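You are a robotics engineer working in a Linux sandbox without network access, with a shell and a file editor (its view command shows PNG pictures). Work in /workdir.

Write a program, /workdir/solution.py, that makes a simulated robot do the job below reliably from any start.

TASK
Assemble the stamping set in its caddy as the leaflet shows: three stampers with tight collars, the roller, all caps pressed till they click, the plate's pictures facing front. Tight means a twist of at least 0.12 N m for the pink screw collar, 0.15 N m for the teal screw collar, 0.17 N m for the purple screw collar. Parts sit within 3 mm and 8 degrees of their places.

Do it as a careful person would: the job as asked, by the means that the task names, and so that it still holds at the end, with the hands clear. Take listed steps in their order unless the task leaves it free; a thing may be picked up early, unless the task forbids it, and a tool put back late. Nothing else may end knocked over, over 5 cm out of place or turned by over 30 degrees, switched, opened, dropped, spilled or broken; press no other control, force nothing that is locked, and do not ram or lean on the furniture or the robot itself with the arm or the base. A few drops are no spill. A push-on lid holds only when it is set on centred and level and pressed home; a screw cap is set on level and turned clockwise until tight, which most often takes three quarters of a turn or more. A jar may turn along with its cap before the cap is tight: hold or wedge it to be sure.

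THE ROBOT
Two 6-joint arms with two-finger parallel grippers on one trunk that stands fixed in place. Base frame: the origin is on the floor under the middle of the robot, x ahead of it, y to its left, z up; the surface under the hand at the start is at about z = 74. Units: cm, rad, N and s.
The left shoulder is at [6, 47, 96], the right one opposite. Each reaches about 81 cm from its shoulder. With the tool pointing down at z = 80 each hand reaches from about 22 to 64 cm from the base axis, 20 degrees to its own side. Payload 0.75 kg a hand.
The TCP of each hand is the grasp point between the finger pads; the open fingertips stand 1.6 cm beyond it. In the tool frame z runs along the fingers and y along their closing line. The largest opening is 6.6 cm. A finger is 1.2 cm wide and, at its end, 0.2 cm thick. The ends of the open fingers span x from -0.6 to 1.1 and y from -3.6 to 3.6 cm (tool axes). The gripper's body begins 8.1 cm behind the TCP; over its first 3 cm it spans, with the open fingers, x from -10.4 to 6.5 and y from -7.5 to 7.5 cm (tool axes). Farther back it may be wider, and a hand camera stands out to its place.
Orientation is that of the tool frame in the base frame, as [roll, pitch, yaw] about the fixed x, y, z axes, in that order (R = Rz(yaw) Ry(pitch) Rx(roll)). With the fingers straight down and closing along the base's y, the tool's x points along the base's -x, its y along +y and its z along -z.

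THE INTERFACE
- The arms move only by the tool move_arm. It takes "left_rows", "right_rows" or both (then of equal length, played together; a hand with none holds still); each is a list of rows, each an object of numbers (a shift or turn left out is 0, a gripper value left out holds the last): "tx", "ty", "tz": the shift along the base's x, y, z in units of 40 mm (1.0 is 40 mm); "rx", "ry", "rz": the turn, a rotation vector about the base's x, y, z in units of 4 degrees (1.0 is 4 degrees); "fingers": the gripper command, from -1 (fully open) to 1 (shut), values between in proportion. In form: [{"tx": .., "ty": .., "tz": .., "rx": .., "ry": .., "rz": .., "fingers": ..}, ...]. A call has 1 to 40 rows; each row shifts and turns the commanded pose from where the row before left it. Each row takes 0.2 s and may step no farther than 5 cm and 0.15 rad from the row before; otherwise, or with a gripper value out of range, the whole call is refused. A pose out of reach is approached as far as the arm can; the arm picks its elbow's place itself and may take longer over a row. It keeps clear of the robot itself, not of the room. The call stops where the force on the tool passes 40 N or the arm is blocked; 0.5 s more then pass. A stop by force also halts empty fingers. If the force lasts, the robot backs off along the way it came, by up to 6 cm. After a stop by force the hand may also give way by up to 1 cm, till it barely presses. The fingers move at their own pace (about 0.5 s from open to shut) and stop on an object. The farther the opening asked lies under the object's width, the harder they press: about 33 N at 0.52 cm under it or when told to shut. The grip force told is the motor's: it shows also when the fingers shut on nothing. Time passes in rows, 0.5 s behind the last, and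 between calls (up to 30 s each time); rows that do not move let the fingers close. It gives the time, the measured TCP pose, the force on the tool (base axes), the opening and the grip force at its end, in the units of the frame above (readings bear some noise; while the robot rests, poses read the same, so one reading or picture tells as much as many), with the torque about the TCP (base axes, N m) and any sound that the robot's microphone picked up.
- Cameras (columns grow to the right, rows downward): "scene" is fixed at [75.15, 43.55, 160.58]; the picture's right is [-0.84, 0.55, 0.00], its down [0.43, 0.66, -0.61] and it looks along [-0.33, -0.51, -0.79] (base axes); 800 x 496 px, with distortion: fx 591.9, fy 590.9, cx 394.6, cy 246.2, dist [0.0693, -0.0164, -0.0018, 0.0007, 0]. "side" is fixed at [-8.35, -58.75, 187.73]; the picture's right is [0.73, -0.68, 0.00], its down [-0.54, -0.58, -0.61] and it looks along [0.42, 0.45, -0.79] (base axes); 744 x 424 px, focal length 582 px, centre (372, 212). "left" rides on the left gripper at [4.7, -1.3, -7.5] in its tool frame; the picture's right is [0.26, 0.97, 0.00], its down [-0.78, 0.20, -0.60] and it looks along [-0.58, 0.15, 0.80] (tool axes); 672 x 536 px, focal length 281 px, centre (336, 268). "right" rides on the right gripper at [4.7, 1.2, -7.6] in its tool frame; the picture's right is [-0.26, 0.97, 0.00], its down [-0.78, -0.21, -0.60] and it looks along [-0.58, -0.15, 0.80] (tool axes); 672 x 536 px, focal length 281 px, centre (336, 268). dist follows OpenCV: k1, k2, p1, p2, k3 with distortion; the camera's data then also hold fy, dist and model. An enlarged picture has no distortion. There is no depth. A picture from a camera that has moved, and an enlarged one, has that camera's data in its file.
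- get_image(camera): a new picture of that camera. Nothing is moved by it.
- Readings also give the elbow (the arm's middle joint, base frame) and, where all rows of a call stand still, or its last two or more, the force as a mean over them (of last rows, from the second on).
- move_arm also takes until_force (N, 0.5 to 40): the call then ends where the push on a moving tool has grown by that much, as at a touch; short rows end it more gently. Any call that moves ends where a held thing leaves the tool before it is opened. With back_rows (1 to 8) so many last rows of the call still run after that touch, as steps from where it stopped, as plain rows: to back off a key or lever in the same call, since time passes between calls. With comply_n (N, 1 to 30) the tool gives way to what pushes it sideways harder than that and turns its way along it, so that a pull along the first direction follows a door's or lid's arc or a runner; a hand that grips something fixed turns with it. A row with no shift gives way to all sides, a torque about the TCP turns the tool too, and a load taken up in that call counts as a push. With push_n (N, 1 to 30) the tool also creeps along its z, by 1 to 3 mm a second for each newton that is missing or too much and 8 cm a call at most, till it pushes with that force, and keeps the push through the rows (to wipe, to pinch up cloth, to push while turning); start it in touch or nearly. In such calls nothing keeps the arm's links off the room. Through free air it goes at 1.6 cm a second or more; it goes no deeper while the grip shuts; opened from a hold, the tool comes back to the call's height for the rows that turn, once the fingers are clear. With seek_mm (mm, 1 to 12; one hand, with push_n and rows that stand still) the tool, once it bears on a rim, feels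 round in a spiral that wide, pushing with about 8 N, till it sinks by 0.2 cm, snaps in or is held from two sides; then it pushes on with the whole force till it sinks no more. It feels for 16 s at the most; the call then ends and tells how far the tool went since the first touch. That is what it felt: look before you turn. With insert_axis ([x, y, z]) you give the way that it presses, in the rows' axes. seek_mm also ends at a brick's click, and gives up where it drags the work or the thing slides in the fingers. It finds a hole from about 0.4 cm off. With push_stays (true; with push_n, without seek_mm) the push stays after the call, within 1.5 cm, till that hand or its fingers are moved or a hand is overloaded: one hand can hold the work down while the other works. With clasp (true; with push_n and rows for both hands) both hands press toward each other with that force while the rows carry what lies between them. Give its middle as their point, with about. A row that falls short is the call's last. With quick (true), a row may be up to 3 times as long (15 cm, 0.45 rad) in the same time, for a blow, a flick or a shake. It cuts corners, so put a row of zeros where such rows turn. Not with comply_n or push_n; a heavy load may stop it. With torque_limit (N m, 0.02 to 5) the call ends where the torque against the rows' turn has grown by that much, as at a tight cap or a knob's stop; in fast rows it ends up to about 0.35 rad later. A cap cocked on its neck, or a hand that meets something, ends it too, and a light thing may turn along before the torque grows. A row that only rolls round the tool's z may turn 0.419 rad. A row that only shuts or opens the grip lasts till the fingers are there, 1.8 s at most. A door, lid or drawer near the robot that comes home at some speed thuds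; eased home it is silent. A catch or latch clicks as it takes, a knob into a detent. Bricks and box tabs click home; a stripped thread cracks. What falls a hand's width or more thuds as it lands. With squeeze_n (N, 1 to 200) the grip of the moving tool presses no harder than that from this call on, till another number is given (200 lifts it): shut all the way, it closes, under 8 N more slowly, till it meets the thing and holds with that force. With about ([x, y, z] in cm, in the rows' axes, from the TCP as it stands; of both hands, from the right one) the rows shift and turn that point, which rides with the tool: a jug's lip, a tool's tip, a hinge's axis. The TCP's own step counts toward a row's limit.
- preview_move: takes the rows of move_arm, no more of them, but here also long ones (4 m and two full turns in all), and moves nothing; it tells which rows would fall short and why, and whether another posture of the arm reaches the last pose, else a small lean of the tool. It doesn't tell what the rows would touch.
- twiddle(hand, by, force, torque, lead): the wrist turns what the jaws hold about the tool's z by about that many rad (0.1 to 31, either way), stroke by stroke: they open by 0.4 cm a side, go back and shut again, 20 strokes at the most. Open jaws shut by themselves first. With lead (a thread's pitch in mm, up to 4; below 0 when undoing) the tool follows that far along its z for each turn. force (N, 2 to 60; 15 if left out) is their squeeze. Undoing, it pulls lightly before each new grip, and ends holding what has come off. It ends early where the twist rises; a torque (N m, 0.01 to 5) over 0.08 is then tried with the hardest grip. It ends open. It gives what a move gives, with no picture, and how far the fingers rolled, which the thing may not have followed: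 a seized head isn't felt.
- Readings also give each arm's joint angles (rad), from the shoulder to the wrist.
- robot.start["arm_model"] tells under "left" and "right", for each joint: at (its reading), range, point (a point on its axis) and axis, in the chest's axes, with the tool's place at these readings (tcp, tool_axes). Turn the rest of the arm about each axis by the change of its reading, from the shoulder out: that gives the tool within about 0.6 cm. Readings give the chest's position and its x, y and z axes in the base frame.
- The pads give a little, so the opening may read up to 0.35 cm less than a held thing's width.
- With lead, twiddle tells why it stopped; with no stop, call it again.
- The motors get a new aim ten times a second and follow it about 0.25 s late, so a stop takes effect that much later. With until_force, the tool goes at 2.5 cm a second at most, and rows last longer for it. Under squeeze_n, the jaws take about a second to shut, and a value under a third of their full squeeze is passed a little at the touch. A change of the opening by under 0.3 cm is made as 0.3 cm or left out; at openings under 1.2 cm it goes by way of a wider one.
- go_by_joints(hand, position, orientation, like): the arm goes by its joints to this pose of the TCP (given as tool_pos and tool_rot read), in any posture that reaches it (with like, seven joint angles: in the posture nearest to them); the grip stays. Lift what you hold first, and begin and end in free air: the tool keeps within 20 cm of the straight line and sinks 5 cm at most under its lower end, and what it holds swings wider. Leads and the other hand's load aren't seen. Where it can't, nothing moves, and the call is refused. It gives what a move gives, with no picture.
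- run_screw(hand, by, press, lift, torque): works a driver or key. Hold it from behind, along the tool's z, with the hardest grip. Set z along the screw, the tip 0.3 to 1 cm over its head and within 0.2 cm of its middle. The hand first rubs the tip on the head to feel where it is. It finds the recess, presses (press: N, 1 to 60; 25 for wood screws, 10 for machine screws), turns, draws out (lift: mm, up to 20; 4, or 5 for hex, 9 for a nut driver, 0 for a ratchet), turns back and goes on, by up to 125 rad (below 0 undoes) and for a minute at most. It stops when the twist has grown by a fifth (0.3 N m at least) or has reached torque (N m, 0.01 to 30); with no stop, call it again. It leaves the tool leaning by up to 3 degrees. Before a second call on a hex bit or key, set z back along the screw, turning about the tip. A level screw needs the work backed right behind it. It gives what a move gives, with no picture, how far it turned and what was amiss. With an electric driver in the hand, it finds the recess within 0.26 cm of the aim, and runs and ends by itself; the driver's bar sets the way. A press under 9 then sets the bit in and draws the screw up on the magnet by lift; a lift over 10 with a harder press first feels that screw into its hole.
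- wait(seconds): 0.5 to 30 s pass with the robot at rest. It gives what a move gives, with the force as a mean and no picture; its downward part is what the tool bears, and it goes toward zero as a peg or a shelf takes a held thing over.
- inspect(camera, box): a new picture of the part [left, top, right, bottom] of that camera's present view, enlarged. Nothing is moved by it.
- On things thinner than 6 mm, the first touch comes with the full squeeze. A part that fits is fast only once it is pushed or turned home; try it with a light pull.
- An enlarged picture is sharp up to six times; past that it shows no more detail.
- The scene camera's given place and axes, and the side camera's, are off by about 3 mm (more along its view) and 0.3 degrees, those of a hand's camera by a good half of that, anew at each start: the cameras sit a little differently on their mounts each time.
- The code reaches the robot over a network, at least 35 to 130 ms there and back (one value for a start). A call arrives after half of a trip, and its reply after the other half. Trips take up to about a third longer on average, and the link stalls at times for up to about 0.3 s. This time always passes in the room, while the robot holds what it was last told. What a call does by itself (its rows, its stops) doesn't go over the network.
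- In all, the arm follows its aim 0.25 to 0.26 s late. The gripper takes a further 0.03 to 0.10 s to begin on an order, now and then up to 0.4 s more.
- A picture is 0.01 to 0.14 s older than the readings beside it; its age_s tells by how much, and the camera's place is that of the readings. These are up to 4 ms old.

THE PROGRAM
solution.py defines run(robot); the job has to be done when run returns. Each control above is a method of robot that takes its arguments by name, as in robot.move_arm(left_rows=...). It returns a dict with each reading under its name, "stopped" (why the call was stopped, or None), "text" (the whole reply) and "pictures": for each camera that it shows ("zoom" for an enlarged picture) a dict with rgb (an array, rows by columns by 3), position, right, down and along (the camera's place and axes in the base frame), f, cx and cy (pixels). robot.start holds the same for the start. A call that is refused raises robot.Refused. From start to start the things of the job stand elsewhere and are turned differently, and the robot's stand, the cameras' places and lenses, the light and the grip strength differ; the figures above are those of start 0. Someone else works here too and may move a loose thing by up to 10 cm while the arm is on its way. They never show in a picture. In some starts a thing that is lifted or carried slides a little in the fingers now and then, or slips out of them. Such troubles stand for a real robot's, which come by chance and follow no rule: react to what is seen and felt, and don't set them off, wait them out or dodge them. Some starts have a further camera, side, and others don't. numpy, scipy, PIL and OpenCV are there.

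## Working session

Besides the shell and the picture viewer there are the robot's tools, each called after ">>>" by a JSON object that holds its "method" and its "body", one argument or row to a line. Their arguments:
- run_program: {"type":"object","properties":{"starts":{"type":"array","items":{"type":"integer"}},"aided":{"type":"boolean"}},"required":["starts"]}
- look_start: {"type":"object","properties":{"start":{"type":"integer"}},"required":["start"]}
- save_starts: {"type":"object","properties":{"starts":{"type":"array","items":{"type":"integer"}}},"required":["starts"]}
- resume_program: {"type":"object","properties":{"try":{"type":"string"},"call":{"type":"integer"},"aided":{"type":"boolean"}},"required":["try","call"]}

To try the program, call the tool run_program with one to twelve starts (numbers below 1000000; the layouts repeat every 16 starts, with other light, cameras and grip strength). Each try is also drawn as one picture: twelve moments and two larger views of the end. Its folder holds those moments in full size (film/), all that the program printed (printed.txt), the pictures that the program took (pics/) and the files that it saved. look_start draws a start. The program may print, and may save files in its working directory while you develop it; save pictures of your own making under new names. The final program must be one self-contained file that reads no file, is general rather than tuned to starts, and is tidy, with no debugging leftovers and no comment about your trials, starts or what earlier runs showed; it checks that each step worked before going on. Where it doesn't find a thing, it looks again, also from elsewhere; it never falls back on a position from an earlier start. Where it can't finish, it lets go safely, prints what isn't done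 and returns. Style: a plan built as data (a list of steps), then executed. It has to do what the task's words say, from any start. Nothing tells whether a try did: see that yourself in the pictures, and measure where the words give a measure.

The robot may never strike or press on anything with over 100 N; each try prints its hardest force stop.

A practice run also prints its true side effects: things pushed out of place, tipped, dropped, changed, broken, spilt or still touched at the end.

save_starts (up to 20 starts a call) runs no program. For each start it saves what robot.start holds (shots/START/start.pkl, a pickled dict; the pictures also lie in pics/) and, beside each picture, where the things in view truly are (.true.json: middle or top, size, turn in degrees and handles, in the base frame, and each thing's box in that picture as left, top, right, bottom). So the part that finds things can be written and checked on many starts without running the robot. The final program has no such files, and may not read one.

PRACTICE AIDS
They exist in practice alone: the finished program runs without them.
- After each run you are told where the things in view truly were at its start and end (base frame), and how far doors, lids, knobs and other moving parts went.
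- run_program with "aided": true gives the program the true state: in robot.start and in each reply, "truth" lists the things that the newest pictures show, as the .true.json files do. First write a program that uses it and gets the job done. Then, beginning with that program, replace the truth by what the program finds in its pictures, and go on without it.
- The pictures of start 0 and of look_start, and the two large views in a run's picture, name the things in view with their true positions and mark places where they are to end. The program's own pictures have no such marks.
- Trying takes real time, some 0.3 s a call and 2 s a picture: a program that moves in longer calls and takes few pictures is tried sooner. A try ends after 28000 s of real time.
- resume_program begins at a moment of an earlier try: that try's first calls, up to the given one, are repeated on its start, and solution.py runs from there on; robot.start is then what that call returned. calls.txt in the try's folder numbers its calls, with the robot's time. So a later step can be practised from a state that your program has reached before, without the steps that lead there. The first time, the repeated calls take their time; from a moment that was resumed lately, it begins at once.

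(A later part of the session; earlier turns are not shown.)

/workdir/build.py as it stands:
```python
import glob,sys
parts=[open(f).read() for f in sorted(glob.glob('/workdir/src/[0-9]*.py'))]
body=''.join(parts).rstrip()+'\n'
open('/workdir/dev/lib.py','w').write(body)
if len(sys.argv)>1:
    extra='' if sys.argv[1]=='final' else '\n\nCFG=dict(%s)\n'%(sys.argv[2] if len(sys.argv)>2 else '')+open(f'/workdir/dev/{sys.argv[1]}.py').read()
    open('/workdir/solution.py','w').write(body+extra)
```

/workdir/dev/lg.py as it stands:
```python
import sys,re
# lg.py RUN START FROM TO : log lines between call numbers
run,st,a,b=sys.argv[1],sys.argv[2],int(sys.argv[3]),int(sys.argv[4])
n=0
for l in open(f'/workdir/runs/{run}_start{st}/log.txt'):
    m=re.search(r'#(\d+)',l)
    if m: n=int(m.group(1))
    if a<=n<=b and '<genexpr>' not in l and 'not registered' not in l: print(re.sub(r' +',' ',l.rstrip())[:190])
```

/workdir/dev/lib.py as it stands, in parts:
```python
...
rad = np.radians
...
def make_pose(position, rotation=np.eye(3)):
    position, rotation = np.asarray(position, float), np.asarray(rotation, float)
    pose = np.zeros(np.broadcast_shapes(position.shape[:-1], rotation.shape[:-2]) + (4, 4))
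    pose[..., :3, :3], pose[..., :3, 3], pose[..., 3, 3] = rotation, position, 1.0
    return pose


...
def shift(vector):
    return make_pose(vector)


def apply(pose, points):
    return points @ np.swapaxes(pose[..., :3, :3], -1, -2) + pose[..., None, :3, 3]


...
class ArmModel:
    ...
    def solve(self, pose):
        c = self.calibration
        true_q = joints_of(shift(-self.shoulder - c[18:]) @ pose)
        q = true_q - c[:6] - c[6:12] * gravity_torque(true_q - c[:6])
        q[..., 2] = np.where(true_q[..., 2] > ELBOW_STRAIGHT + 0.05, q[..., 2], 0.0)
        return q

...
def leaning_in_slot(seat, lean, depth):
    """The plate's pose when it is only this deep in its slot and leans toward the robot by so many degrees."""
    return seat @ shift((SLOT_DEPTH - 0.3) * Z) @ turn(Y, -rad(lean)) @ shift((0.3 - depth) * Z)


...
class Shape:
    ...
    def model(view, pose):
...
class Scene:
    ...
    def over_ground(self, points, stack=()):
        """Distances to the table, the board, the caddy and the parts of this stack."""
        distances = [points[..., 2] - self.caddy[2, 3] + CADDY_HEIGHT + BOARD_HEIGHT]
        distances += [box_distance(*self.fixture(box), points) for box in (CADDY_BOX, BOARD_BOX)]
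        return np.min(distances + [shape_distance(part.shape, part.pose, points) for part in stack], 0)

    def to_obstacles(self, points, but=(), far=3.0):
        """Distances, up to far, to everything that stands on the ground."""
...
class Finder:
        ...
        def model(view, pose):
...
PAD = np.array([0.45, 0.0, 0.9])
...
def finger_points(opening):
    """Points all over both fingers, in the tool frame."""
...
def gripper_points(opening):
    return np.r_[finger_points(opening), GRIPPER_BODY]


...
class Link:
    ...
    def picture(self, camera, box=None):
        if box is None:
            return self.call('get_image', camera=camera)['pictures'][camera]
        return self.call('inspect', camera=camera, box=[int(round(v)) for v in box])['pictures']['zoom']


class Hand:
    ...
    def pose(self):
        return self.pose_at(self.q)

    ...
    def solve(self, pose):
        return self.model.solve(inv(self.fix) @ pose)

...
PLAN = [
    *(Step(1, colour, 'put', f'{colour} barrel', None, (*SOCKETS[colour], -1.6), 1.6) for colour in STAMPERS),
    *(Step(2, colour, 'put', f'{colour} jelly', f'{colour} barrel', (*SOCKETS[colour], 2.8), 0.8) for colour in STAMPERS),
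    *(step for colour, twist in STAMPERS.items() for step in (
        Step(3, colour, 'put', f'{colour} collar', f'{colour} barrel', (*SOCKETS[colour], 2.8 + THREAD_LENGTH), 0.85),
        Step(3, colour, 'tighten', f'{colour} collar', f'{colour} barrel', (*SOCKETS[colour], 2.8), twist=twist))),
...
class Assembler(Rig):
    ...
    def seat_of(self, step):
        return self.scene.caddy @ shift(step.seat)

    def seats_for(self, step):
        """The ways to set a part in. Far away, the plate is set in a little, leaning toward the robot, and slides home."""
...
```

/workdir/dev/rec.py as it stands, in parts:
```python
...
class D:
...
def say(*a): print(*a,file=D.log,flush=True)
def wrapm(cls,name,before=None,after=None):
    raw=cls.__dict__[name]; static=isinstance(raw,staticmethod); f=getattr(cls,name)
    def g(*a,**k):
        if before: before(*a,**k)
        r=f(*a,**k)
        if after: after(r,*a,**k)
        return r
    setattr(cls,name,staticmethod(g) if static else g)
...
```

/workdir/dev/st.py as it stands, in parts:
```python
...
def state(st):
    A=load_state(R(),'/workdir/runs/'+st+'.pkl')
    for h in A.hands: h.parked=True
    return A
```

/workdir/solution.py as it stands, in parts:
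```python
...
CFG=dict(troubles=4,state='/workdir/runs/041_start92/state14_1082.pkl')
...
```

View /workdir/runs/034_start76/film.png

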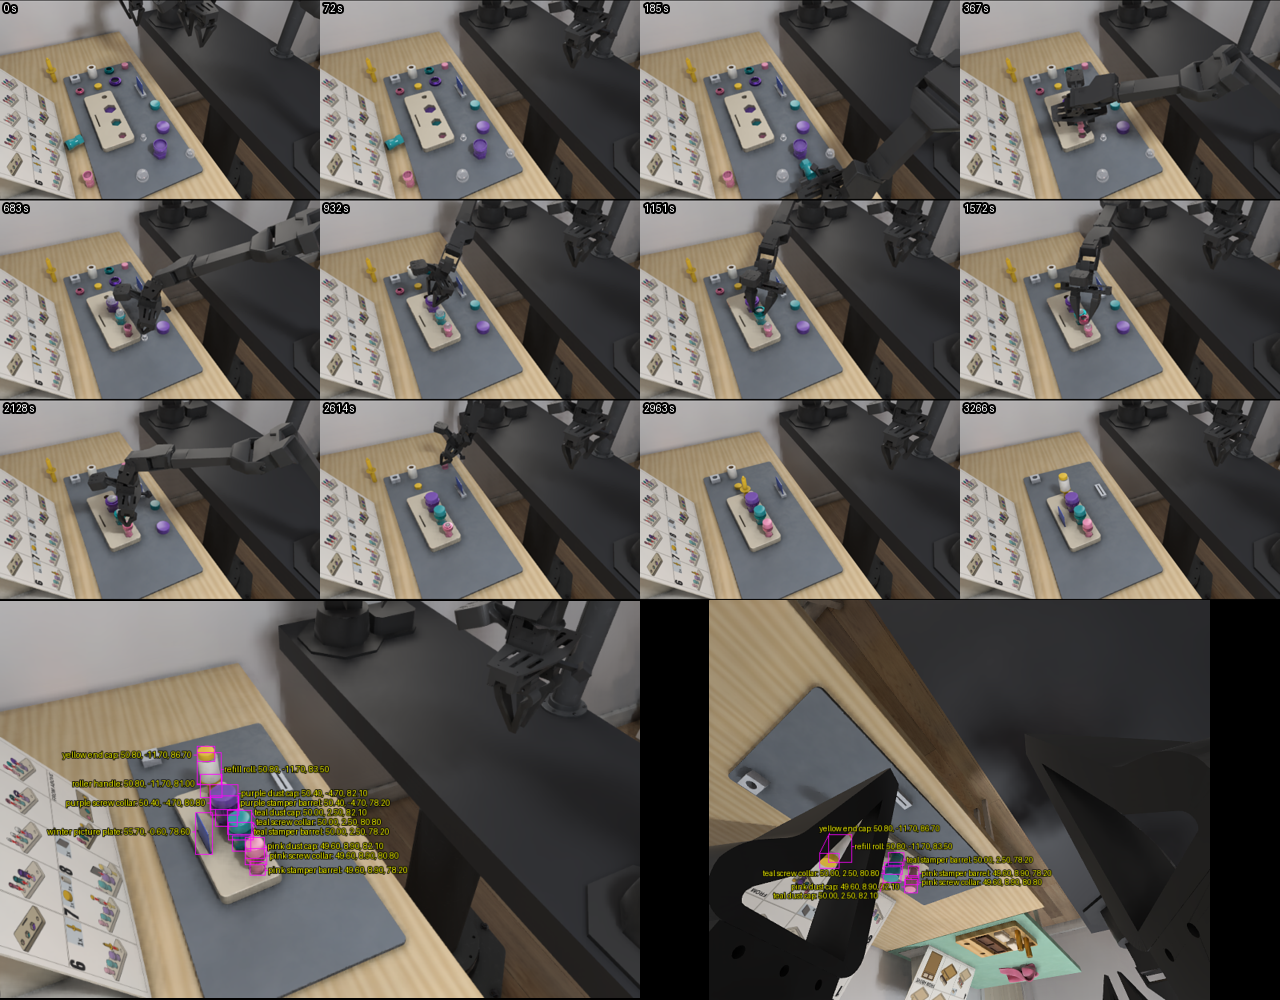

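```bash
cd /workdir; cat >> dev/rec.py <<'E'
if CFG.get('peek'):
    def peek(h,tag):
        if D.busy=='plate':
            h.link.picture(h.name); t=D.tr['plate']; say('     #%d peek'%D.n,tag,t['centre'],t['tilt'],t['yaw'],'w%.2f'%h.opening,'pad',apply(h.pose,PAD[None])[0]-D.off)
    wrapm(Assembler,'lower',after=lambda r,h,*a,**k: peek(h,'lower'))
    wrapm(Hand,'set_fingers',after=lambda r,h,*a,**k: peek(h,'fingers'))
    wrapm(Hand,'glide',after=lambda r,h,*a,**k: peek(h,'glide'))
    wrapm(Hand,'relax',after=lambda r,h,*a,**k: peek(h,'relax'))
E
ls runs/041_start123/state22* runs/041_start124/state22* runs/041_start128/state22*; python build.py rec "troubles=1,peek=1,state='/workdir/runs/041_start123/state22_1347.pkl'"
```

```text
runs/041_start123/state22_1347.pkl
runs/041_start123/state22_1470.pkl
runs/041_start123/state22_1527.pkl
runs/041_start123/state22_1584.pkl
runs/041_start123/state22_1641.pkl
runs/041_start123/state22_1698.pkl
runs/041_start123/state22_1755.pkl
runs/041_start123/state22_1812.pkl
runs/041_start124/state22_1387.pkl
runs/041_start124/state22_1477.pkl
runs/041_start124/state22_1491.pkl
runs/041_start124/state22_1505.pkl
runs/041_start124/state22_1519.pkl
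runs/041_start124/state22_1533.pkl
runs/041_start124/state22_1547.pkl
runs/041_start124/state22_1561.pkl
runs/041_start128/state22_1318.pkl
runs/041_start128/state22_1555.pkl
runs/041_start128/state22_1620.pkl
runs/041_start128/state22_1685.pkl
runs/041_start128/state22_1750.pkl
runs/041_start128/state22_1815.pkl
runs/041_start128/state22_1880.pkl
runs/041_start128/state22_1945.pkl
```

>>> {"method": "resume_program", "body": {
  "try": "041_start123",
  "call": 1347,
  "aided": true
}}

```text
start 123: the program ran to its end; ended at 2432 s after 243 calls; force stops 0; side effects: none; picture: runs/043_start123/film.png
truly, at the start (base frame, cm): pink stamper barrel middle [67.7, 21.7, 75.2], turned 94.0 degrees; small jelly head middle [41.4, 15.2, 76.0], turned -146.0 degrees; teal stamper barrel middle [68.3, 15.7, 75.6], turned -89.0 degrees; medium jelly head middle [38.6, 26.6, 76.0], turned 89.0 degrees; purple stamper barrel middle [46.9, 26.7, 77.4], turned 105.0 degrees; large jelly head middle [51.9, 18.9, 76.0], turned -11.0 degrees; roller handle middle [36.4, -19.6, 80.6], turned -10.0 degrees; refill roll middle [51.7, -29.2, 77.2], turned -90.0 degrees; winter picture plate middle [37.4, -11.5, 77.8], turned -90.0 degrees; pink screw collar middle [59.0, -21.0, 75.6], turned -90.0 degrees; pink dust cap middle [37.3, -29.5, 75.8], turned -90.0 degrees; teal screw collar middle [44.5, -29.5, 75.6], turned -90.0 degrees; teal dust cap middle [37.3, 1.0, 75.8], turned -90.0 degrees; purple screw collar middle [46.1, -21.1, 75.6], turned -3.0 degrees; purple dust cap middle [37.7, 10.0, 75.8], turned -90.0 degrees; yellow end cap middle [51.7, -21.2, 75.4], turned -90.0 degrees
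truly, at the end (base frame, cm): pink stamper barrel middle [51.7, 8.3, 78.2], turned 87.0 degrees; small jelly head middle [51.7, 8.3, 81.2], turned -94.0 degrees; teal stamper barrel middle [51.6, 1.9, 78.2], turned -91.0 degrees; medium jelly head middle [51.6, 1.9, 81.2], turned 114.0 degrees; purple stamper barrel middle [51.6, -5.3, 78.2], turned 148.0 degrees; large jelly head middle [51.6, -5.3, 81.2], turned -63.0 degrees; roller handle middle [51.5, -12.3, 81.0], turned -35.0 degrees; refill roll middle [51.5, -12.2, 83.5], turned -20.0 degrees; winter picture plate middle [61.2, -0.9, 76.0], turned -82.0 degrees; pink screw collar middle [51.7, 8.3, 80.8], turned -31.0 degrees; pink dust cap middle [51.7, 8.3, 82.1], turned -135.0 degrees; teal screw collar middle [51.6, 1.9, 80.8], turned -21.0 degrees; teal dust cap middle [51.6, 1.9, 82.1], turned -110.0 degrees; purple screw collar middle [51.6, -5.3, 80.8], turned -117.0 degrees; purple dust cap middle [51.6, -5.3, 82.1], turned -111.0 degrees; yellow end cap middle [51.5, -12.3, 86.6], turned 158.0 degrees
done 22 of 24 calls 1590 real 265 ['23#1590 the plate does not go home']
```

```bash
cd /workdir; python dev/lg.py 043 123 1370 1600 | grep -v "held\|land" | cut -c1-130 | tail -70
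```

```text
 #1410 insert from [0.05 0.11 1.92] [ 0.9 -0.4 0.1] true [-0.04 -0.1 1.86]
 #1412 peek lower [57.1, -1.7, 80.0] 5 -90.0 w0.09 pad [56.98 -3.65 82.28]
 #1412 INS plate seat 1.17 F [-3. -2. 3.] | 47 d18,-1
 #1414 peek relax [57.2, -1.7, 80.1] 5 -90.0 w0.09 pad [57.06 -3.61 82.32]
 #1416 peek glide [57.5, -1.5, 82.9] 6 -90.0 w0.09 pad [57.34 -3.43 85.11]
 place seat right tilt 27 az 81 camz -0.4 q [ 0.59 1.15 0.5 0.42 1.16 -1.1 ]
 #1443 insert from [0.02 0.04 1.46] [ 0.4 -0.1 0.2] true [-0.05 -0.1 1.41]
 #1445 peek lower [57.1, -1.7, 79.9] 5 -90.0 w0.09 pad [56.87 -3.72 82.11]
 #1447 peek lower [57.2, -1.6, 79.9] 5 -89.0 w0.12 pad [57.05 -3.6 82.14]
 #1447 INS plate seat 0.71 F [10. 5. 10.] | 31 d16,-4 | 81 d22,17
 #1449 peek relax [57.2, -1.6, 79.9] 5 -90.0 w0.09 pad [57. -3.56 82.13]
 #1451 peek glide [57.4, -1.4, 82.6] 6 -90.0 w0.09 pad [57.16 -3.44 84.74]
 place rest [ 37.39 -10.61 74.88] up [0.09 0. 1. ] v100.0 right tilt 27 az 103 camz -0.4 q [ 0.61 0.5 1.82 0.72 0.73 -1.42]
 #1484 insert from [-0. -0.04 2.41] [-0.2 0.3 0. ] true [-0.01 -0.24 2.33]
 #1486 peek lower [37.6, -11.4, 79.3] 5 -90.0 w0.09 pad [ 37.81 -13.27 81.54]
 #1488 peek lower [37.5, -11.4, 78.7] 5 -90.0 w0.09 pad [ 37.79 -13.26 80.93]
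 #1490 peek lower [37.5, -11.4, 77.9] 6 -90.0 w0.09 pad [ 37.83 -13.29 80.09]
 #1490 INS plate rest -0.00 F [ 1. -1. 6.] | -1 d0,-2 | 19 d-2,3 | 10 d3,-3
 #1492 peek relax [37.5, -11.4, 77.8] 6 -90.0 w0.09 pad [ 37.82 -13.3 80.07]
 #1494 peek fingers [37.5, -11.4, 77.8] 5 -90.0 w1.89 pad [ 37.83 -13.3 80.08]
 #1496 peek glide [37.5, -11.4, 77.8] 5 -90.0 w1.89 pad [ 37.93 -13.3 82.77]
 grasp right tilt 30 az 100 camz -0.5 q [ 0.59 0.49 1.85 0.83 0.7 -1.54] h5.2 rise 2.6 6 0.1s
 #1502 peek fingers [37.5, -11.4, 77.8] 5 -90.0 w1.89 pad [ 38.02 -14.61 84.42]
 #1503 locate s0.96 [ 37.66 -10.53 77.84] err [0.1 0.16 0.04] tilt 5/5
 grasp right tilt 29 az 99 camz -0.5 q [ 0.6 0.49 1.86 0.81 0.68 -1.52] h5.2 rise 2.6 6 0.1s
 #1505 peek fingers [37.5, -11.4, 77.8] 5 -90.0 w1.89 pad [ 38.03 -14.61 84.41]
 #1508 locate s0.96 [ 37.67 -10.52 77.84] err [0.11 0.17 0.04] tilt 5/5
 #1512 peek glide [37.5, -11.4, 77.8] 5 -90.0 w1.89 pad [ 37.72 -13.17 80.56]
 #1514 peek glide [37.5, -11.4, 77.8] 5 -90.0 w1.89 pad [ 37.78 -13.17 80.03]
 #1516 peek fingers [37.5, -11.4, 77.8] 5 -90.0 w0.09 pad [ 37.78 -13.19 80.02]
 #1519 peek glide [37.5, -11.4, 81.8] 5 -90.0 w0.09 pad [ 37.78 -13.2 84.05]
 place seat right tilt 30 az 82 camz -0.5 q [ 0.58 1.13 0.57 0.49 1.1 -1.15]
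 #1552 insert from [-0.06 0.04 2.07] [0.4 0.2 0.2] true [-0.04 0. 1.96]
 #1554 peek lower [57.0, -1.5, 79.2] 5 -90.0 w0.09 pad [56.79 -3.37 81.52]
 #1556 peek lower [57.0, -1.4, 79.5] 5 -90.0 w0.09 pad [56.83 -3.29 81.72]
 #1556 INS plate seat 0.67 F [-4. -3. 3.] | -25 d-9,2 | 77 d9,9
 #1558 peek relax [57.2, -1.3, 80.8] 5 -90.0 w0.09 pad [57.06 -3.17 83.01]
 #1560 peek fingers [57.1, -1.3, 80.0] 8 -90.0 w0.59 pad [56.95 -3.29 82.22]
 #1562 peek glide [57.3, -1.2, 79.9] 3 -88.0 w0.59 pad [57.47 -3.39 83.19]
 #1564 peek glide [61.2, -0.9, 76.0] 114 -82.0 w0.59 pad [57.31 -3.47 83.08]
 #1566 peek glide [61.2, -0.9, 76.0] 114 -82.0 w0.59 pad [57.43 -3.42 83.24]
 #1566 guided w0.59 pad [ 0.23 -1.92 7.64] F [-14.2 -9.1 1.3]
 #1568 peek relax [61.2, -0.9, 76.0] 114 -82.0 w0.59 pad [57.37 -3.46 83.4 ]
 #1570 peek fingers [61.2, -0.9, 76.0] 114 -82.0 w1.89 pad [57.37 -3.49 83.17]
 #1572 peek glide [61.2, -0.9, 76.0] 114 -82.0 w1.89 pad [57.48 -3.43 86.87]
 => truth [61.2, -0.9, 76.0] tilt 114 yaw -82.0 off seat [ 4. 0.6 -2.6]
STEP 23 push_home plate #1572 t2422
 #1590 wedged s0.00 [0. 0. 0.] [0. 0.] err [-4. -0.6 2.6] tilt 0/114
 #1590 wedged s0.04 [ 0.24 -0.67 0.49] [9. 4.] err [-3.76 -1.27 3.09] tilt 9/114
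 TROUBLE #1590 the plate does not go home
```

```bash
cd /workdir; cat src/20_arm.py | head -120; cat dev/st.py; sed -n 1,135p src/45_scene.py
```

```text
# ---------------------------------------------------------------- arm model

UPPER_ARM, FOREARM, HAND = np.hypot(30.0, 6.0), 30.0, 20.0
ELBOW_STRAIGHT = np.arctan2(6.0, 30.0)
WRIST_TO_TOOL = turn(Y, -np.pi / 2) @ DOWN
JOINT_LOW = np.array([-3.0, -1.75, ELBOW_STRAIGHT + 0.24, -2.0, 0.25, -2.9])
JOINT_HIGH = np.array([3.0, 1.19, 2.75, 2.0, 2.12, 2.9])
JOINT_STOPS = (JOINT_LOW - 0.08, JOINT_HIGH + 0.03)
CALIBRATION_SPREAD = np.r_[0.02, 0.02, 0.02, 0.06, 0.03, 0.07, [0.004] * 6, [0.17] * 3, [0.003] * 3, 0.6, 0.6, 0.4]
UNMODELLED_SPREAD = np.r_[[0.07] * 3, [0.003] * 3]


def chain(q):
    """Elbow, wrist and tool pose, all from the shoulder, at these joint angles."""
    yaw = turn(Z, q[..., 0])
    elbow = (yaw @ turn(Y, q[..., 1] + ELBOW_STRAIGHT - np.pi / 2))[..., :3, 0] * UPPER_ARM
    forearm = yaw @ turn(Y, q[..., 1] + q[..., 2] - np.pi / 2)
    wrist = elbow + forearm[..., :3, 0] * FOREARM
    tool = forearm @ turn(X, q[..., 3]) @ turn(Y, q[..., 4]) @ turn(X, q[..., 5]) @ WRIST_TO_TOOL
    tool[..., :3, 3] = wrist + tool[..., :3, 2] * HAND
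    return elbow, wrist, tool


def joints_of(tool):
    """Joint angles for a tool pose from the shoulder; out of reach, the elbow is straight."""
    wrist = tool[..., :3, 3] - tool[..., :3, 2] * HAND
    stretch = ((wrist ** 2).sum(-1) - UPPER_ARM ** 2 - FOREARM ** 2) / (2 * UPPER_ARM * FOREARM)
    bend = np.arccos(np.clip(stretch, -1, 1))
    rise = (np.arctan2(wrist[..., 2], norm(wrist[..., :2], axis=-1))
            + np.arctan2(FOREARM * np.sin(bend), UPPER_ARM + FOREARM * np.cos(bend)))
    waist, shoulder, elbow = heading(wrist), np.pi / 2 - ELBOW_STRAIGHT - rise, bend + ELBOW_STRAIGHT
    forearm = turn(Z, waist) @ turn(Y, shoulder + elbow - np.pi / 2)
    rest = np.swapaxes(forearm, -1, -2) @ tool @ WRIST_TO_TOOL.T
    return np.stack([waist, shoulder, elbow, np.arctan2(rest[..., 1, 0], -rest[..., 2, 0]),
                     np.arccos(np.clip(rest[..., 0, 0], -1, 1)),
                     np.arctan2(rest[..., 0, 1], rest[..., 0, 2])], -1)


def jacobian(q):
    step = 1e-5
    return twist_to(chain(q)[2], chain(q + step * np.eye(6))[2]).T / step


def gravity_torque(q):
    """Rough torque (N m) of the arm's own weight at each joint."""
    def energy(angles):
        elbow, wrist, tool = chain(angles)
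        return 0.0981 * (0.85 * elbow[..., 2] + 1.45 * wrist[..., 2] + 8 * tool[..., 2, 2])
    step = 1e-4
    return (energy(q)[..., None] - energy(q[..., None, :] + step * np.eye(6))) / step


def lifted(q, angle):
    """Joint angles with the wrist raised about the shoulder by this angle and the tool turned as before."""
    tool = chain(q)[2]
    tool[..., :3, 3] += chain(q - angle * np.eye(6)[1])[1] - chain(q)[1]
    return np.clip(joints_of(tool), *JOINT_STOPS)


def within_limits(q):
    return ((q >= JOINT_LOW) & (q <= JOINT_HIGH)).all(-1)


class ArmModel:
    """Where a hand and its camera truly are, learnt from pictures of the caddy.

    The calibration holds the joints' zero errors, their give under the arm's weight,
    the camera's error on its mount and a shift of the whole arm.
    """

    def __init__(self, shoulder, mount):
        self.shoulder, self.mount = shoulder, mount
        self.calibration = np.zeros(len(CALIBRATION_SPREAD))
        self.covariance = np.diag(CALIBRATION_SPREAD ** 2)
        self.sightings = []

    @property
    def calibrated(self):
        return len(self.sightings) >= 4

    def as_read(self, q):
        return shift(self.shoulder) @ chain(q)[2]

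    def joints_as_read(self, pose):
        return joints_of(shift(-self.shoulder) @ pose)

    def tool(self, q, calibration=None):
        c = self.calibration if calibration is None else calibration
        true_q = q + c[..., :6] + c[..., 6:12] * gravity_torque(q)
        return shift(self.shoulder + c[..., 18:]) @ chain(true_q)[2]

    def camera_on_tool(self, calibration=None):
        return nudge(self.mount, (self.calibration if calibration is None else calibration)[..., 12:18])

    def solve(self, pose):
        c = self.calibration
        true_q = joints_of(shift(-self.shoulder - c[18:]) @ pose)
        q = true_q - c[:6] - c[6:12] * gravity_torque(true_q - c[:6])
        q[..., 2] = np.where(true_q[..., 2] > ELBOW_STRAIGHT + 0.05, q[..., 2], 0.0)
        return q

    def camera(self, q):
        """Camera poses at joint angles q, and their slopes with the calibration."""
        step = 1e-5
        trials = self.calibration + step * np.eye(len(self.calibration) + 1, len(self.calibration), -1)
        poses = self.tool(q[..., None, :], trials) @ self.camera_on_tool(trials)
        slopes = twist_to(poses[..., :1, :, :], poses[..., 1:, :, :]) / step
        return poses[..., 0, :, :], np.swapaxes(slopes, -1, -2)

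    def predict(self, q):
        """Camera pose at q and its covariance."""
        pose, slopes = self.camera(q)
        return pose, slopes @ self.covariance @ slopes.T + np.diag(UNMODELLED_SPREAD ** 2)

    def learn(self, q, camera, information):
        """Takes in a measured camera pose and fits the calibration anew."""
        weight = information @ inv(np.eye(6) + np.diag(UNMODELLED_SPREAD ** 2) @ information)
        self.sightings.append((q, camera, weight))
        angles, cameras, weights = map(np.array, zip(*self.sightings))
        prior = np.diag(CALIBRATION_SPREAD ** -2.0)
import sys,importlib.util,types,pickle,time,numpy as np
src=open('/workdir/dev/lib.py').read()+'\nCFG={}\n'+open('/workdir/dev/rec.py').read()
m=types.ModuleType('m'); sys.modules['m']=m; exec(src,m.__dict__); globals().update({k:v for k,v in m.__dict__.items() if k!='__name__'})
class R:
    start=dict(left_width=6.6,right_width=6.6)
D.log=sys.stdout
def state(st):
    A=load_state(R(),'/workdir/runs/'+st+'.pkl')
    for h in A.hands: h.parked=True
    return A
# ---------------------------------------------------------------- the scene

# Fixtures in the caddy's frame: middle and half sizes.
BOARD_TOP = -CADDY_HEIGHT
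CADDY_BOX = (np.array([0, 0, BOARD_TOP / 2]), np.r_[CADDY_HALF, CADDY_HEIGHT / 2])
BOARD_BOX = (np.r_[BOARD_MIDDLE, BOARD_TOP - BOARD_HEIGHT / 2], np.r_[BOARD_HALF, BOARD_HEIGHT / 2])
PLATE_HOLDER = (np.array([-16.1, -9.5, BOARD_TOP + 0.7]), np.array([1.2, 4.0, 0.7]))
HANDLE_BLOCK = (np.array([5.5, -27.5, BOARD_TOP + 1.0]), np.array([1.8, 1.8, 1.0]))
ROBOT_BENCH = (shift([0, 0, 60]), np.array([20.5, 100, 23.5]))
BOX_CORNERS = np.array(list(itertools.product((-1, 1), repeat=3)))


def outside_distance(excess):
    return norm(np.maximum(excess, 0), axis=-1) + np.minimum(excess.max(-1), 0)


def box_distance(pose, half, points):
    return outside_distance(np.abs((points - pose[:3, 3]) @ pose[:3, :3]) - half)


def shape_distance(shape, pose, points):
    if shape.kind == 'plate':
        return box_distance(pose @ shift(shape.middle), np.abs(shape.points - shape.middle).max(0), points)
    local = (points - pose[:3, 3]) @ pose[:3, :3]
    out, up = norm(local[..., :2], axis=-1), local[..., 2]
    return np.min([outside_distance(np.stack([out - radius, np.maximum(low - up, up - high)], -1))
                   for low, high, radius in shape.spans], 0)


@dataclass(eq=False)
class Part:
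    """A part, where it was last seen (None if lost) and how surely, and whether it is in its place.

    Its berths are the poses, off the ground or in a holder, in which it may be expected.
    One that has tumbled is as likely to lie any way up.
    """
    name: str
    shape: Shape
    pose: np.ndarray = None
    score: float = 0.0
    placed: bool = False
    tumbled: bool = False
    berths: list = field(default_factory=list)

    @property
    def middle(self):
        return self.shape.middle_at(self.pose)

    def expect_at(self, pose):
        self.berths = [berth for berth in self.berths if not self.shape.alike(berth, pose)] + [pose]


class Scene:
    """The caddy, the board (in the frame that the caddy had at first), the leaflet and the parts."""

    def __init__(self, caddy):
        self.caddy, self.board, self.leaflet = caddy, caddy, None
        self.parts = {name: Part(name, shape) for name, shape in SHAPES.items()}
        self.parts['plate'].berths.append(caddy @ shift(np.r_[PLATE_HOLDER[0][:2], BOARD_TOP]))

    def fixture(self, box):
        return (self.caddy if box is CADDY_BOX else self.board) @ shift(box[0]), box[1]

    def slide_caddy(self, pose):
        """Takes note that the caddy has slid, with what stands in it."""
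        moved = make_pose(np.r_[pose[:2, 3], self.caddy[2, 3]], set_upright(pose))
        for part in self.standing():
            if part.placed:
                part.pose = moved @ inv(self.caddy) @ part.pose
        self.caddy = moved

    def standing(self, but=()):
        return [part for part in self.parts.values() if part.pose is not None and part not in but]

    def inset(self, box, point):
        """How far a point lies inside a fixture, seen from above."""
        pose, half = self.fixture(box)
        return (half - np.abs((point - pose[:3, 3]) @ pose[:3, :3]))[..., :2].min(-1)

    def ground(self, point):
        """The spot under a point on the caddy, the board or the table."""
        drop = (0.0 if self.inset(CADDY_BOX, point) > 0 else CADDY_HEIGHT if self.inset(BOARD_BOX, point) > 0
                else CADDY_HEIGHT + BOARD_HEIGHT)
        return np.r_[point[:2], self.caddy[2, 3] - drop]

    def to_holders(self, point):
        return min(box_distance(*self.fixture(box), point) for box in (PLATE_HOLDER, HANDLE_BLOCK))

    def leaflet_box(self):
        leaning = self.leaflet @ turn(Y, LEAFLET_LEAN) @ shift([0.5, 0, 15])
        return leaning, np.array([0.6, LEAFLET_HALF + 0.5, 15])

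    def over_ground(self, points, stack=()):
        """Distances to the table, the board, the caddy and the parts of this stack."""
        distances = [points[..., 2] - self.caddy[2, 3] + CADDY_HEIGHT + BOARD_HEIGHT]
        distances += [box_distance(*self.fixture(box), points) for box in (CADDY_BOX, BOARD_BOX)]
        return np.min(distances + [shape_distance(part.shape, part.pose, points) for part in stack], 0)

    def to_obstacles(self, points, but=(), far=3.0):
        """Distances, up to far, to everything that stands on the ground."""
        distances = np.full(points.shape[:-1], far)
        boxes = [self.fixture(PLATE_HOLDER), self.fixture(HANDLE_BLOCK), ROBOT_BENCH]
        for box in boxes + ([] if self.leaflet is None else [self.leaflet_box()]):
            distances = np.minimum(distances, box_distance(*box, points))
        for part in self.standing(but):
            near = ((points - part.middle) ** 2).sum(-1) < (part.shape.extent + far) ** 2
            distances[near] = np.minimum(distances[near], shape_distance(part.shape, part.pose, points[near]))
        return distances

    def cover(self, view, parts, margin, mask):
        for part in parts:
            for piece in part.shape.pieces:
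                view.hide(apply(part.pose, piece), margin * view.scale(part.middle) + 1, mask)

    def cover_box(self, view, box, margin, mask, value=0):
        pose, half = box
        view.hide(apply(pose, BOX_CORNERS * (half + margin)), 0, mask, value)

    def mark_zones(self, view):
        """Numbers the things that lie behind the parts in a view."""
        if self.leaflet is not None:
            self.cover_box(view, self.leaflet_box(), 0, view.zones, LEAFLET_ZONE)
        for zone, box in enumerate((BOARD_BOX, PLATE_HOLDER, HANDLE_BLOCK, CADDY_BOX), BOARD_ZONE):
            self.cover_box(view, self.fixture(box), 0, view.zones, zone)
```

```bash
cd /workdir/dev; cat > pl2.py <<'E'
from st import *
for st in sys.argv[1:]:
    A=state(st); step=PLAN[22]; part=A.scene.parts['plate']; sc=A.scene
    seat=A.seats_for(step)[0]
    print(st,[h.model.shoulder for h in A.hands],[h.model.calibration[:6].round(3) for h in A.hands])
    for h in A.hands:
      for aside in (2.0,):
        for lean in (15,30,45,60,70,80,90):
          for flip in (0,1):
            # tool leaning toward own side
            s=h.left
            z=np.array([0,-s*np.sin(rad(lean)),-np.cos(rad(lean))])
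            y=np.array([s*(1-2*flip),0,0.]); x=np.cross(y,z)
            R=seat.pose[:3,:3]@np.c_[x,y,z]
            pad=apply(seat.pose,np.array([[0,s*aside,5.2]]))[0]
            T=make_pose(pad,R)@shift(-PAD)
            q=h.model.solve(T); q2=h.model.solve(shift(2.2*Z)@T)
            pts=apply(T,gripper_points(1.9))
            print(h.name,lean,'camz %.1f'%T[2,0],q,'up',q2[2].round(2),'ground %.1f obst %.1f'%(sc.over_ground(pts).min(),sc.to_obstacles(pts,[part]).min()))
E
python pl2.py 041_start123/state22_1347
```

```text
041_start123/state22_1347 [array([ 6.01, 47.01, 96.  ]), array([  6.01, -46.99,  96.  ])] [array([ 0.01,  0.  , -0.01, -0.02, -0.03,  0.03]), array([ 0.01,  0.01, -0.02, -0.06,  0.01,  0.02])]
left 15 camz -0.3 [-0.68  1.3   0.   -0.18  1.51  0.86] up 0.0 ground 2.9 obst 1.6
left 15 camz 0.3 [-0.67  1.3   0.   -0.18  1.51 -2.27] up 0.0 ground 2.9 obst 1.6
left 30 camz -0.5 [-0.62  1.33  0.   -0.41  1.35  0.97] up 0.0 ground 2.8 obst 1.5
left 30 camz 0.5 [-0.61  1.34  0.   -0.42  1.35 -2.16] up 0.0 ground 2.8 obst 1.5
left 45 camz -0.7 [-0.56  1.38  0.   -0.68  1.21  1.13] up 0.0 ground 2.8 obst 1.0
left 45 camz 0.7 [-0.55  1.34  0.3  -0.71  1.17 -1.96] up 0.3 ground 2.8 obst 1.0
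left 60 camz -0.9 [-0.51  1.25  0.61 -1.11  1.02  1.55] up 0.63 ground 2.8 obst 0.2
left 60 camz 0.9 [-0.51  1.25  0.64 -1.12  1.02 -1.56] up 0.66 ground 1.4 obst 0.2
left 70 camz -0.9 [-0.49  1.27  0.68 -1.36  1.04  1.77] up 0.71 ground 0.9 obst 0.3
left 70 camz 0.9 [-0.48  1.28  0.68 -1.37  1.04 -1.35] up 0.72 ground -0.4 obst 0.3
left 80 camz -1.0 [-0.47  1.34  0.66 -1.58  1.1   1.93] up 0.71 ground -0.8 obst 0.0
left 80 camz 1.0 [-0.47  1.36  0.65 -1.58  1.1  -1.2 ] up 0.7 ground -2.9 obst 0.0
left 90 camz -1.0 [-0.47  1.45  0.56 -1.76  1.18  2.02] up 0.64 ground -0.1 obst -0.1
left 90 camz 1.0 [-0.47  1.49  0.51 -1.75  1.18 -1.13] up 0.61 ground -5.0 obst -0.1
right 15 camz -0.3 [ 0.63  1.29  0.    0.27  1.48 -0.95] up 0.0 ground 2.9 obst 1.1
right 15 camz 0.3 [0.61 1.29 0.   0.27 1.48 2.18] up 0.0 ground 2.9 obst 1.1
right 30 camz -0.5 [ 0.56  1.31  0.    0.51  1.33 -1.06] up 0.0 ground 2.8 obst 0.8
right 30 camz 0.5 [0.55 1.32 0.   0.51 1.33 2.07] up 0.0 ground 2.8 obst 0.8
right 45 camz -0.7 [ 0.5   1.12  0.71  0.86  1.02 -1.41] up 0.7 ground 2.8 obst -0.5
right 45 camz 0.7 [0.49 1.11 0.75 0.88 1.01 1.7 ] up 0.74 ground 2.8 obst -0.5
right 60 camz -0.9 [ 0.44  1.11  0.87  1.26  0.98 -1.77] up 0.88 ground 2.8 obst -0.7
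right 60 camz 0.9 [0.44 1.12 0.88 1.27 0.97 1.35] up 0.9 ground 1.4 obst -0.7
right 70 camz -0.9 [ 0.42  1.15  0.9   1.49  1.03 -1.96] up 0.93 ground 0.9 obst -0.6
right 70 camz 0.9 [0.41 1.17 0.91 1.5  1.03 1.16] up 0.93 ground -0.4 obst -0.6
right 80 camz -1.0 [ 0.4   1.22  0.89  1.69  1.11 -2.11] up 0.93 ground -0.8 obst -0.7
right 80 camz 1.0 [0.4  1.24 0.88 1.69 1.12 1.02] up 0.92 ground -2.9 obst -0.7
right 90 camz -1.0 [ 0.39  1.32  0.82  1.86  1.22 -2.2 ] up 0.88 ground -0.1 obst -0.7
right 90 camz 1.0 [0.39 1.35 0.79 1.86 1.22 0.94] up 0.85 ground -5.0 obst -0.7
```

```bash
cd /workdir; python build.py rec "troubles=1,joints=1,state='/workdir/runs/041_start123/state22_1347.pkl'"
```

```text
(no output)
```

>>> {"method": "resume_program", "body": {
  "try": "041_start123",
  "call": 1347,
  "aided": true
}}

```text
start 123: the program ran to its end; ended at 2145 s after 74 calls; force stops 0; side effects: none; picture: runs/044_start123/film.png
truly, at the start (base frame, cm): pink stamper barrel middle [67.7, 21.7, 75.2], turned 94.0 degrees; small jelly head middle [41.4, 15.2, 76.0], turned -146.0 degrees; teal stamper barrel middle [68.3, 15.7, 75.6], turned -89.0 degrees; medium jelly head middle [38.6, 26.6, 76.0], turned 89.0 degrees; purple stamper barrel middle [46.9, 26.7, 77.4], turned 105.0 degrees; large jelly head middle [51.9, 18.9, 76.0], turned -11.0 degrees; roller handle middle [36.4, -19.6, 80.6], turned -10.0 degrees; refill roll middle [51.7, -29.2, 77.2], turned -90.0 degrees; winter picture plate middle [37.4, -11.5, 77.8], turned -90.0 degrees; pink screw collar middle [59.0, -21.0, 75.6], turned -90.0 degrees; pink dust cap middle [37.3, -29.5, 75.8], turned -90.0 degrees; teal screw collar middle [44.5, -29.5, 75.6],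 turned -90.0 degrees; teal dust cap middle [37.3, 1.0, 75.8], turned -90.0 degrees; purple screw collar middle [46.1, -21.1, 75.6], turned -3.0 degrees; purple dust cap middle [37.7, 10.0, 75.8], turned -90.0 degrees; yellow end cap middle [51.7, -21.2, 75.4], turned -90.0 degrees
truly, at the end (base frame, cm): pink stamper barrel middle [51.7, 8.3, 78.2], turned 87.0 degrees; teal stamper barrel middle [51.6, 1.9, 78.2], turned -91.0 degrees; purple stamper barrel middle [51.6, -5.3, 78.2], turned 148.0 degrees; roller handle middle [51.5, -12.3, 81.0], turned -35.0 degrees; refill roll middle [51.5, -12.2, 83.5], turned -20.0 degrees; winter picture plate middle [57.3, -1.6, 78.6], turned -90.0 degrees; pink screw collar middle [51.7, 8.3, 80.8], turned -31.0 degrees; pink dust cap middle [51.7, 8.3, 82.1], turned -135.0 degrees; teal screw collar middle [51.6, 1.9, 80.8], turned -21.0 degrees; teal dust cap middle [51.6, 1.9, 82.1], turned -110.0 degrees; purple screw collar middle [51.6, -5.3, 80.8], turned -117.0 degrees; purple dust cap middle [51.6, -5.3, 82.1], turned -111.0 degrees; yellow end cap middle [51.5, -12.3, 86.6], turned 158.0 degrees; wrist cushion middle [50.9, 65.3, 75.9], turned -88.0 degrees
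done 24 of 24 calls 1421 real 69 []
```

```bash
cd /workdir; python dev/lg.py 044 123 1366 1430 | grep -v "held" | cut -c1-190 | head -60
```

```text
 #1366 4 rows aim [ 590. 253. 1841.] q-aim [-1. 28. 14. -0. -5. -2.] q-int [ 0. -0. -2. 1. -0. -0.] read-q [ 2. -2.] side [ 0. -1. -1.] err [0.04 0.06 0.07]
 #1367 10 rows aim [574. 972. 502.] q-aim [ 5. 5. 26. -6. -4. 5.] q-int [ 2. -2. 10. -5. -2. 7.] read-q [ 4. -4.] side [-1. 1. -1.] err [-0.12 -0.04 -0.25]
 #1368 5 rows aim [ 574. 1092. 502.] q-aim [ 3. 12. 13. -4. 5. 4.] q-int [-0. 4. -3. 3. -0. -0.] read-q [ 4. -5.] side [-1. 1. -1.] err [-0.01 0.05 -0.16]
 #1371 2 rows aim [ 570. 1117. 446.] q-aim [ 1. 2. 33. 5. -12. -6.] q-int [ -2. -6. 18. 6. -10. -4.] read-q [ 6. -10.] side [-1. 1. -1.] err [-0. -0.09 -0.16]
 #1372 7 rows aim [ 588. 1129. 486.] q-aim [-2. 11. 6. -7. 8. 6.] q-int [1. 4. 5. 0. 3. 2.] read-q [ 7. -10.] side [1. 1. 1.] err [-0.21 -0.06 -0.44]
 #1373 5 rows aim [ 569. 1081. 441.] q-aim [ 1. 42. 22. 0. -3. -3.] q-int [-3. -3. 2. 1. -4. -3.] read-q [ 4. -7.] side [-1. -1. -1.] err [ 0.18 -0.11 0.14]
 #1374 11 rows aim [ 587. 1126. 481.] q-aim [-2. 16. 2. -1. 9. -3.] q-int [-0. 4. -3. 6. 0. -8.] read-q [ 8. -14.] side [1. 1. 1.] err [-0.05 0.08 -0.12]
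 #1375 5 rows aim [ 569. 1078. 443.] q-aim [ 3. 46. 11. -4. -1. 0.] q-int [-1. -1. -7. -8. -1. 7.] read-q [ 5. -9.] side [-1. -1. -1.] err [ 0.25 -0.06 0.29]
 #1376 11 rows aim [ 587. 1123. 484.] q-aim [-1. 14. 4. -8. 2. -1.] q-int [ 1. -1. 1. -5. -6. -0.] read-q [ 7. -12.] side [1. 1. 1.] err [0.1 0.03 0.01]
 #1377 4 rows aim [ 569. 1079. 442.] q-aim [-0. 49. -2. 1. 8. 2.] q-int [ -5. 2. -21. 1. 12. 8.] read-q [ 9. -17.] side [-1. -1. -1.] err [ 0.27 -0.12 0.57]
 #1378 11 rows aim [ 587. 1123. 483.] q-aim [-4. 14. 5. -1. 3. -4.] q-int [-2. -0. 1. 5. -1. -3.] read-q [ 4. -7.] side [1. 1. 1.] err [ 0.06 -0.03 0.03]
 #1379 insert from [ 0.08 -0. 1.74] [ 0.2 -0.4 -0. ] true [-0.04 0. 1.66]
 #1380 8 rows aim [ 583. 1145. 472.] q-aim [-2. 19. -4. 0. 11. -1.] q-int [-2. 5. -8. 6. 6. -1.] read-q [ 5. -9.] side [0. 1. 1.] err [ 0. -0.01 0.01]
 #1381 5 rows aim [ 584. 1151. 488.] q-aim [-2. 18. -7. 0. 10. -2.] q-int [ -2. 4. -11. 6. 6. -2.] read-q [ 5. -6.] side [1. 1. 1.] err [0.06 0.04 0.16]
 #1381 INS plate seat 0.07 F [5. 3. 2.] | 1 d-3,2 | 17 d5,8
 #1382 3 rows aim [ 580. 1138. 470.] q-aim [ 1. 32. 9. -5. 2. -2.] q-int [-0. 1. -2. -2. 2. 1.] read-q [ 6. -11.] side [0. 0. 0.] err [ 0.01 -0.03 -0.03]
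 #1383 2 rows aim [ 580. 1138. 470.] q-aim [ 2. 33. 12. -0. 1. -2.] q-int [ 0. 3. -0. 3. 1. 1.] read-q [ 7. -12.] side [0. 0. 0.] err [-0.07 0.02 -0.15]
 #1384 9 rows aim [ 573. 1206. 365.] q-aim [ 3. -2. 34. 0. -12. -8.] q-int [ -1. -16. 14. 1. -8. -1.] read-q [ 9. -14.] side [-1. 1. -1.] err [ 0.16 -0.01 0.6 ]
 #1385 11 rows aim [ 577. 1155. 416.] q-aim [ -1. 53. -25. -7. 16. 11.] q-int [ -4. 6. -29. -4. 12. 12.] read-q [ 5. -9.] side [-0. -1. 1.] err [ 0.37 -0.09 0.54]
 #1386 11 rows aim [ 575. 1201. 374.] q-aim [ 1. -3. -19. -6. 17. 6.] q-int [ -2. -17. -38. -5. 20. 12.] read-q [ 8. -13.] side [-1. 1. -1.] err [0.53 0.13 2.35]
 #1386 guided w0.59 pad [ 0.56 -1.68 7.7 ] F [-22.8 -14.4 6.5]
 #1387 6 rows aim [ 575. 1168. 344.] q-aim [ 1. 29. -22. -6. 17. 7.] q-int [ -0. -2. -34. -3. 17. 10.] read-q [ 8. -13.] side [0. 0. 0.] err [0.23 0.11 1.25]
 #1388 2 rows aim [ 575. 1168. 344.] q-aim [ 1. 33. -17. -6. 14. 6.] q-int [ -1. 2. -28. -2. 13. 9.] read-q [ 4. -8.] side [0. 0. 0.] err [0.18 0.07 0.79]
 #1389 4 rows aim [ 575. 1112. 351.] q-aim [-0. 42. 7. -5. -1. 2.] q-int [-1. -5. 1. -5. 2. 8.] read-q [ 8. -12.] side [ 0. -1. 1.] err [ 0.09 -0.13 0.27]
 => truth [57.3, -1.6, 78.6] tilt 3 yaw -90.0 off seat [ 0.1 -0.1 -0. ]
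STEP 23 push_home plate #1389 t2133
 #1390 3 rows aim [ 576. 1056. 354.] q-aim [ -2. 57. -10. -1. 9. -1.] q-int [ -2. 14. -14. -0. 11. 2.] read-q [ 11. -21.] side [ 0. -1. 1.] err [-0.02 -0.13 -0.53]
 #1391 20 rows aim [1215. -399. 1966.] q-aim [-2. 13. 0. 3. -5. 1.] q-int [ 0. -5. -1. 1. 0. 4.] read-q [ 1. -1.] side [ 1. -1. 1.] err [-0.03 -0.03 0.16]
 #1392 3 rows aim [1215. -324. 1966.] q-aim [0. 5. 3. 1. 6. 0.] q-int [ 3. 1. 1. -2. 3. -0.] read-q [ 1. -1.] side [1. 1. 1.] err [-0.06 -0.06 -0.07]
 #1407 wedged s0.99 [ 0.13 -0.09 -0.02] [0. 2.] err [ 0.03 0.01 -0.02] tilt 2/3
 #1407 wedged s0.68 [0.16 0.04 0.57] [-1. -3.] err [0.06 0.14 0.57] tilt 3/3
 => truth [57.3, -1.6, 78.6] tilt 3 yaw -90.0 off seat [ 0.1 -0.1 -0. ]
 #1421 survey 0s caddy [53.57 -1.29 77.2 ] leaflet [69.59 -7.81]
```

```bash
cd /workdir/dev; cat > pl3.py <<'E'
from st import *
st=sys.argv[1]
A=state(st); step=PLAN[22]; part=A.scene.parts['plate']; sc=A.scene
seat=A.seat_of(step)
for h in A.hands:
  s=h.left
  for aside,height,short in ((2.0,5.2,0),(2.4,5.4,0.0),(2.4,5.4,0.3)):
    for phi,d in ((2.5,1.45),(4.5,1.25),(7,1.0),(9,0.85),(12,0.7)):
        P=leaning_in_slot(seat,phi,d); out=[]
        for lean in ((45,50,55,60,65) if s>0 else (25,30,35,40)):
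            z=np.array([0,-s*np.sin(rad(lean)),-np.cos(rad(lean))])
            y=np.array([s,0,0.]); x=np.cross(y,z)
            R=P[:3,:3]@np.c_[x,y,z]
            pad=apply(P,np.array([[0,s*aside,height]]))[0]
            T=make_pose(pad,R)@shift(-PAD-short*Z)
            q=h.model.solve(T)
            pts=apply(T,np.r_[finger_points(1.2),np.array(list(itertools.product(np.linspace(-2.2,3.1,9),np.linspace(-7.5,7.5,21),(-8.1,-9,-10,-11))))])
            out.append('%d: %.2f/%.1f'%(lean,q[2],sc.to_obstacles(pts,[part]).min()))
        print(h.name,aside,short,phi,d,' | '.join(out))
E
python pl3.py 041_start123/state22_1347
```

```text
left 2.0 0 2.5 1.45 45: 0.44/1.1 | 50: 0.57/0.9 | 55: 0.65/0.6 | 60: 0.70/-0.1 | 65: 0.73/-0.3
left 2.0 0 4.5 1.25 45: 0.57/0.9 | 50: 0.66/0.7 | 55: 0.72/0.6 | 60: 0.76/-0.1 | 65: 0.78/-0.3
left 2.0 0 7 1.0 45: 0.68/0.8 | 50: 0.75/0.5 | 55: 0.80/0.4 | 60: 0.83/-0.1 | 65: 0.84/-0.2
left 2.0 0 9 0.85 45: 0.76/0.6 | 50: 0.81/0.3 | 55: 0.85/0.3 | 60: 0.88/-0.1 | 65: 0.88/-0.3
left 2.0 0 12 0.7 45: 0.85/0.5 | 50: 0.90/0.1 | 55: 0.93/0.0 | 60: 0.94/-0.1 | 65: 0.94/-0.2
left 2.4 0.0 2.5 1.45 45: 0.50/1.0 | 50: 0.61/0.7 | 55: 0.68/0.7 | 60: 0.73/0.3 | 65: 0.75/0.1
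left 2.4 0.0 4.5 1.25 45: 0.61/0.9 | 50: 0.69/0.5 | 55: 0.75/0.5 | 60: 0.78/0.3 | 65: 0.80/0.1
left 2.4 0.0 7 1.0 45: 0.71/0.8 | 50: 0.78/0.3 | 55: 0.82/0.2 | 60: 0.85/0.3 | 65: 0.86/0.2
left 2.4 0.0 9 0.85 45: 0.78/0.7 | 50: 0.84/0.2 | 55: 0.88/0.0 | 60: 0.90/0.1 | 65: 0.91/0.1
left 2.4 0.0 12 0.7 45: 0.88/0.6 | 50: 0.92/0.1 | 55: 0.95/-0.3 | 60: 0.97/-0.2 | 65: 0.97/-0.1
left 2.4 0.3 2.5 1.45 45: 0.52/1.0 | 50: 0.63/0.7 | 55: 0.70/0.6 | 60: 0.74/0.6 | 65: 0.77/0.4
left 2.4 0.3 4.5 1.25 45: 0.63/1.0 | 50: 0.71/0.5 | 55: 0.76/0.4 | 60: 0.80/0.4 | 65: 0.82/0.4
left 2.4 0.3 7 1.0 45: 0.73/0.9 | 50: 0.79/0.4 | 55: 0.84/0.1 | 60: 0.87/0.2 | 65: 0.88/0.3
left 2.4 0.3 9 0.85 45: 0.80/0.9 | 50: 0.85/0.3 | 55: 0.89/-0.1 | 60: 0.91/-0.0 | 65: 0.92/0.1
left 2.4 0.3 12 0.7 45: 0.89/0.6 | 50: 0.94/0.3 | 55: 0.96/-0.3 | 60: 0.98/-0.3 | 65: 0.98/-0.2
right 2.0 0 2.5 1.45 25: 0.00/1.1 | 30: 0.42/0.5 | 35: 0.60/-0.0 | 40: 0.72/-0.5
right 2.0 0 4.5 1.25 25: 0.31/1.0 | 30: 0.57/0.5 | 35: 0.70/-0.0 | 40: 0.79/-0.5
right 2.0 0 7 1.0 25: 0.55/0.8 | 30: 0.70/0.5 | 35: 0.80/-0.0 | 40: 0.87/-0.6
right 2.0 0 9 0.85 25: 0.67/0.6 | 30: 0.78/0.5 | 35: 0.87/-0.0 | 40: 0.93/-0.6
right 2.0 0 12 0.7 25: 0.79/0.2 | 30: 0.89/0.2 | 35: 0.96/-0.0 | 40: 1.02/-0.6
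right 2.4 0.0 2.5 1.45 25: 0.00/1.0 | 30: 0.48/0.1 | 35: 0.64/-0.4 | 40: 0.74/-0.5
right 2.4 0.0 4.5 1.25 25: 0.41/1.0 | 30: 0.61/0.2 | 35: 0.73/-0.4 | 40: 0.81/-0.5
right 2.4 0.0 7 1.0 25: 0.60/0.8 | 30: 0.73/0.2 | 35: 0.82/-0.4 | 40: 0.90/-0.5
right 2.4 0.0 9 0.85 25: 0.70/0.6 | 30: 0.81/0.2 | 35: 0.89/-0.4 | 40: 0.96/-0.5
right 2.4 0.0 12 0.7 25: 0.82/0.3 | 30: 0.91/0.2 | 35: 0.98/-0.4 | 40: 1.04/-0.5
right 2.4 0.3 2.5 1.45 25: 0.00/1.1 | 30: 0.50/0.3 | 35: 0.65/-0.3 | 40: 0.75/-0.5
right 2.4 0.3 4.5 1.25 25: 0.43/1.1 | 30: 0.62/0.3 | 35: 0.74/-0.3 | 40: 0.83/-0.5
right 2.4 0.3 7 1.0 25: 0.61/0.9 | 30: 0.74/0.4 | 35: 0.83/-0.2 | 40: 0.91/-0.5
right 2.4 0.3 9 0.85 25: 0.71/0.6 | 30: 0.82/0.3 | 35: 0.90/-0.3 | 40: 0.97/-0.5
right 2.4 0.3 12 0.7 25: 0.83/0.3 | 30: 0.92/0.3 | 35: 0.99/-0.3 | 40: 1.05/-0.5
```

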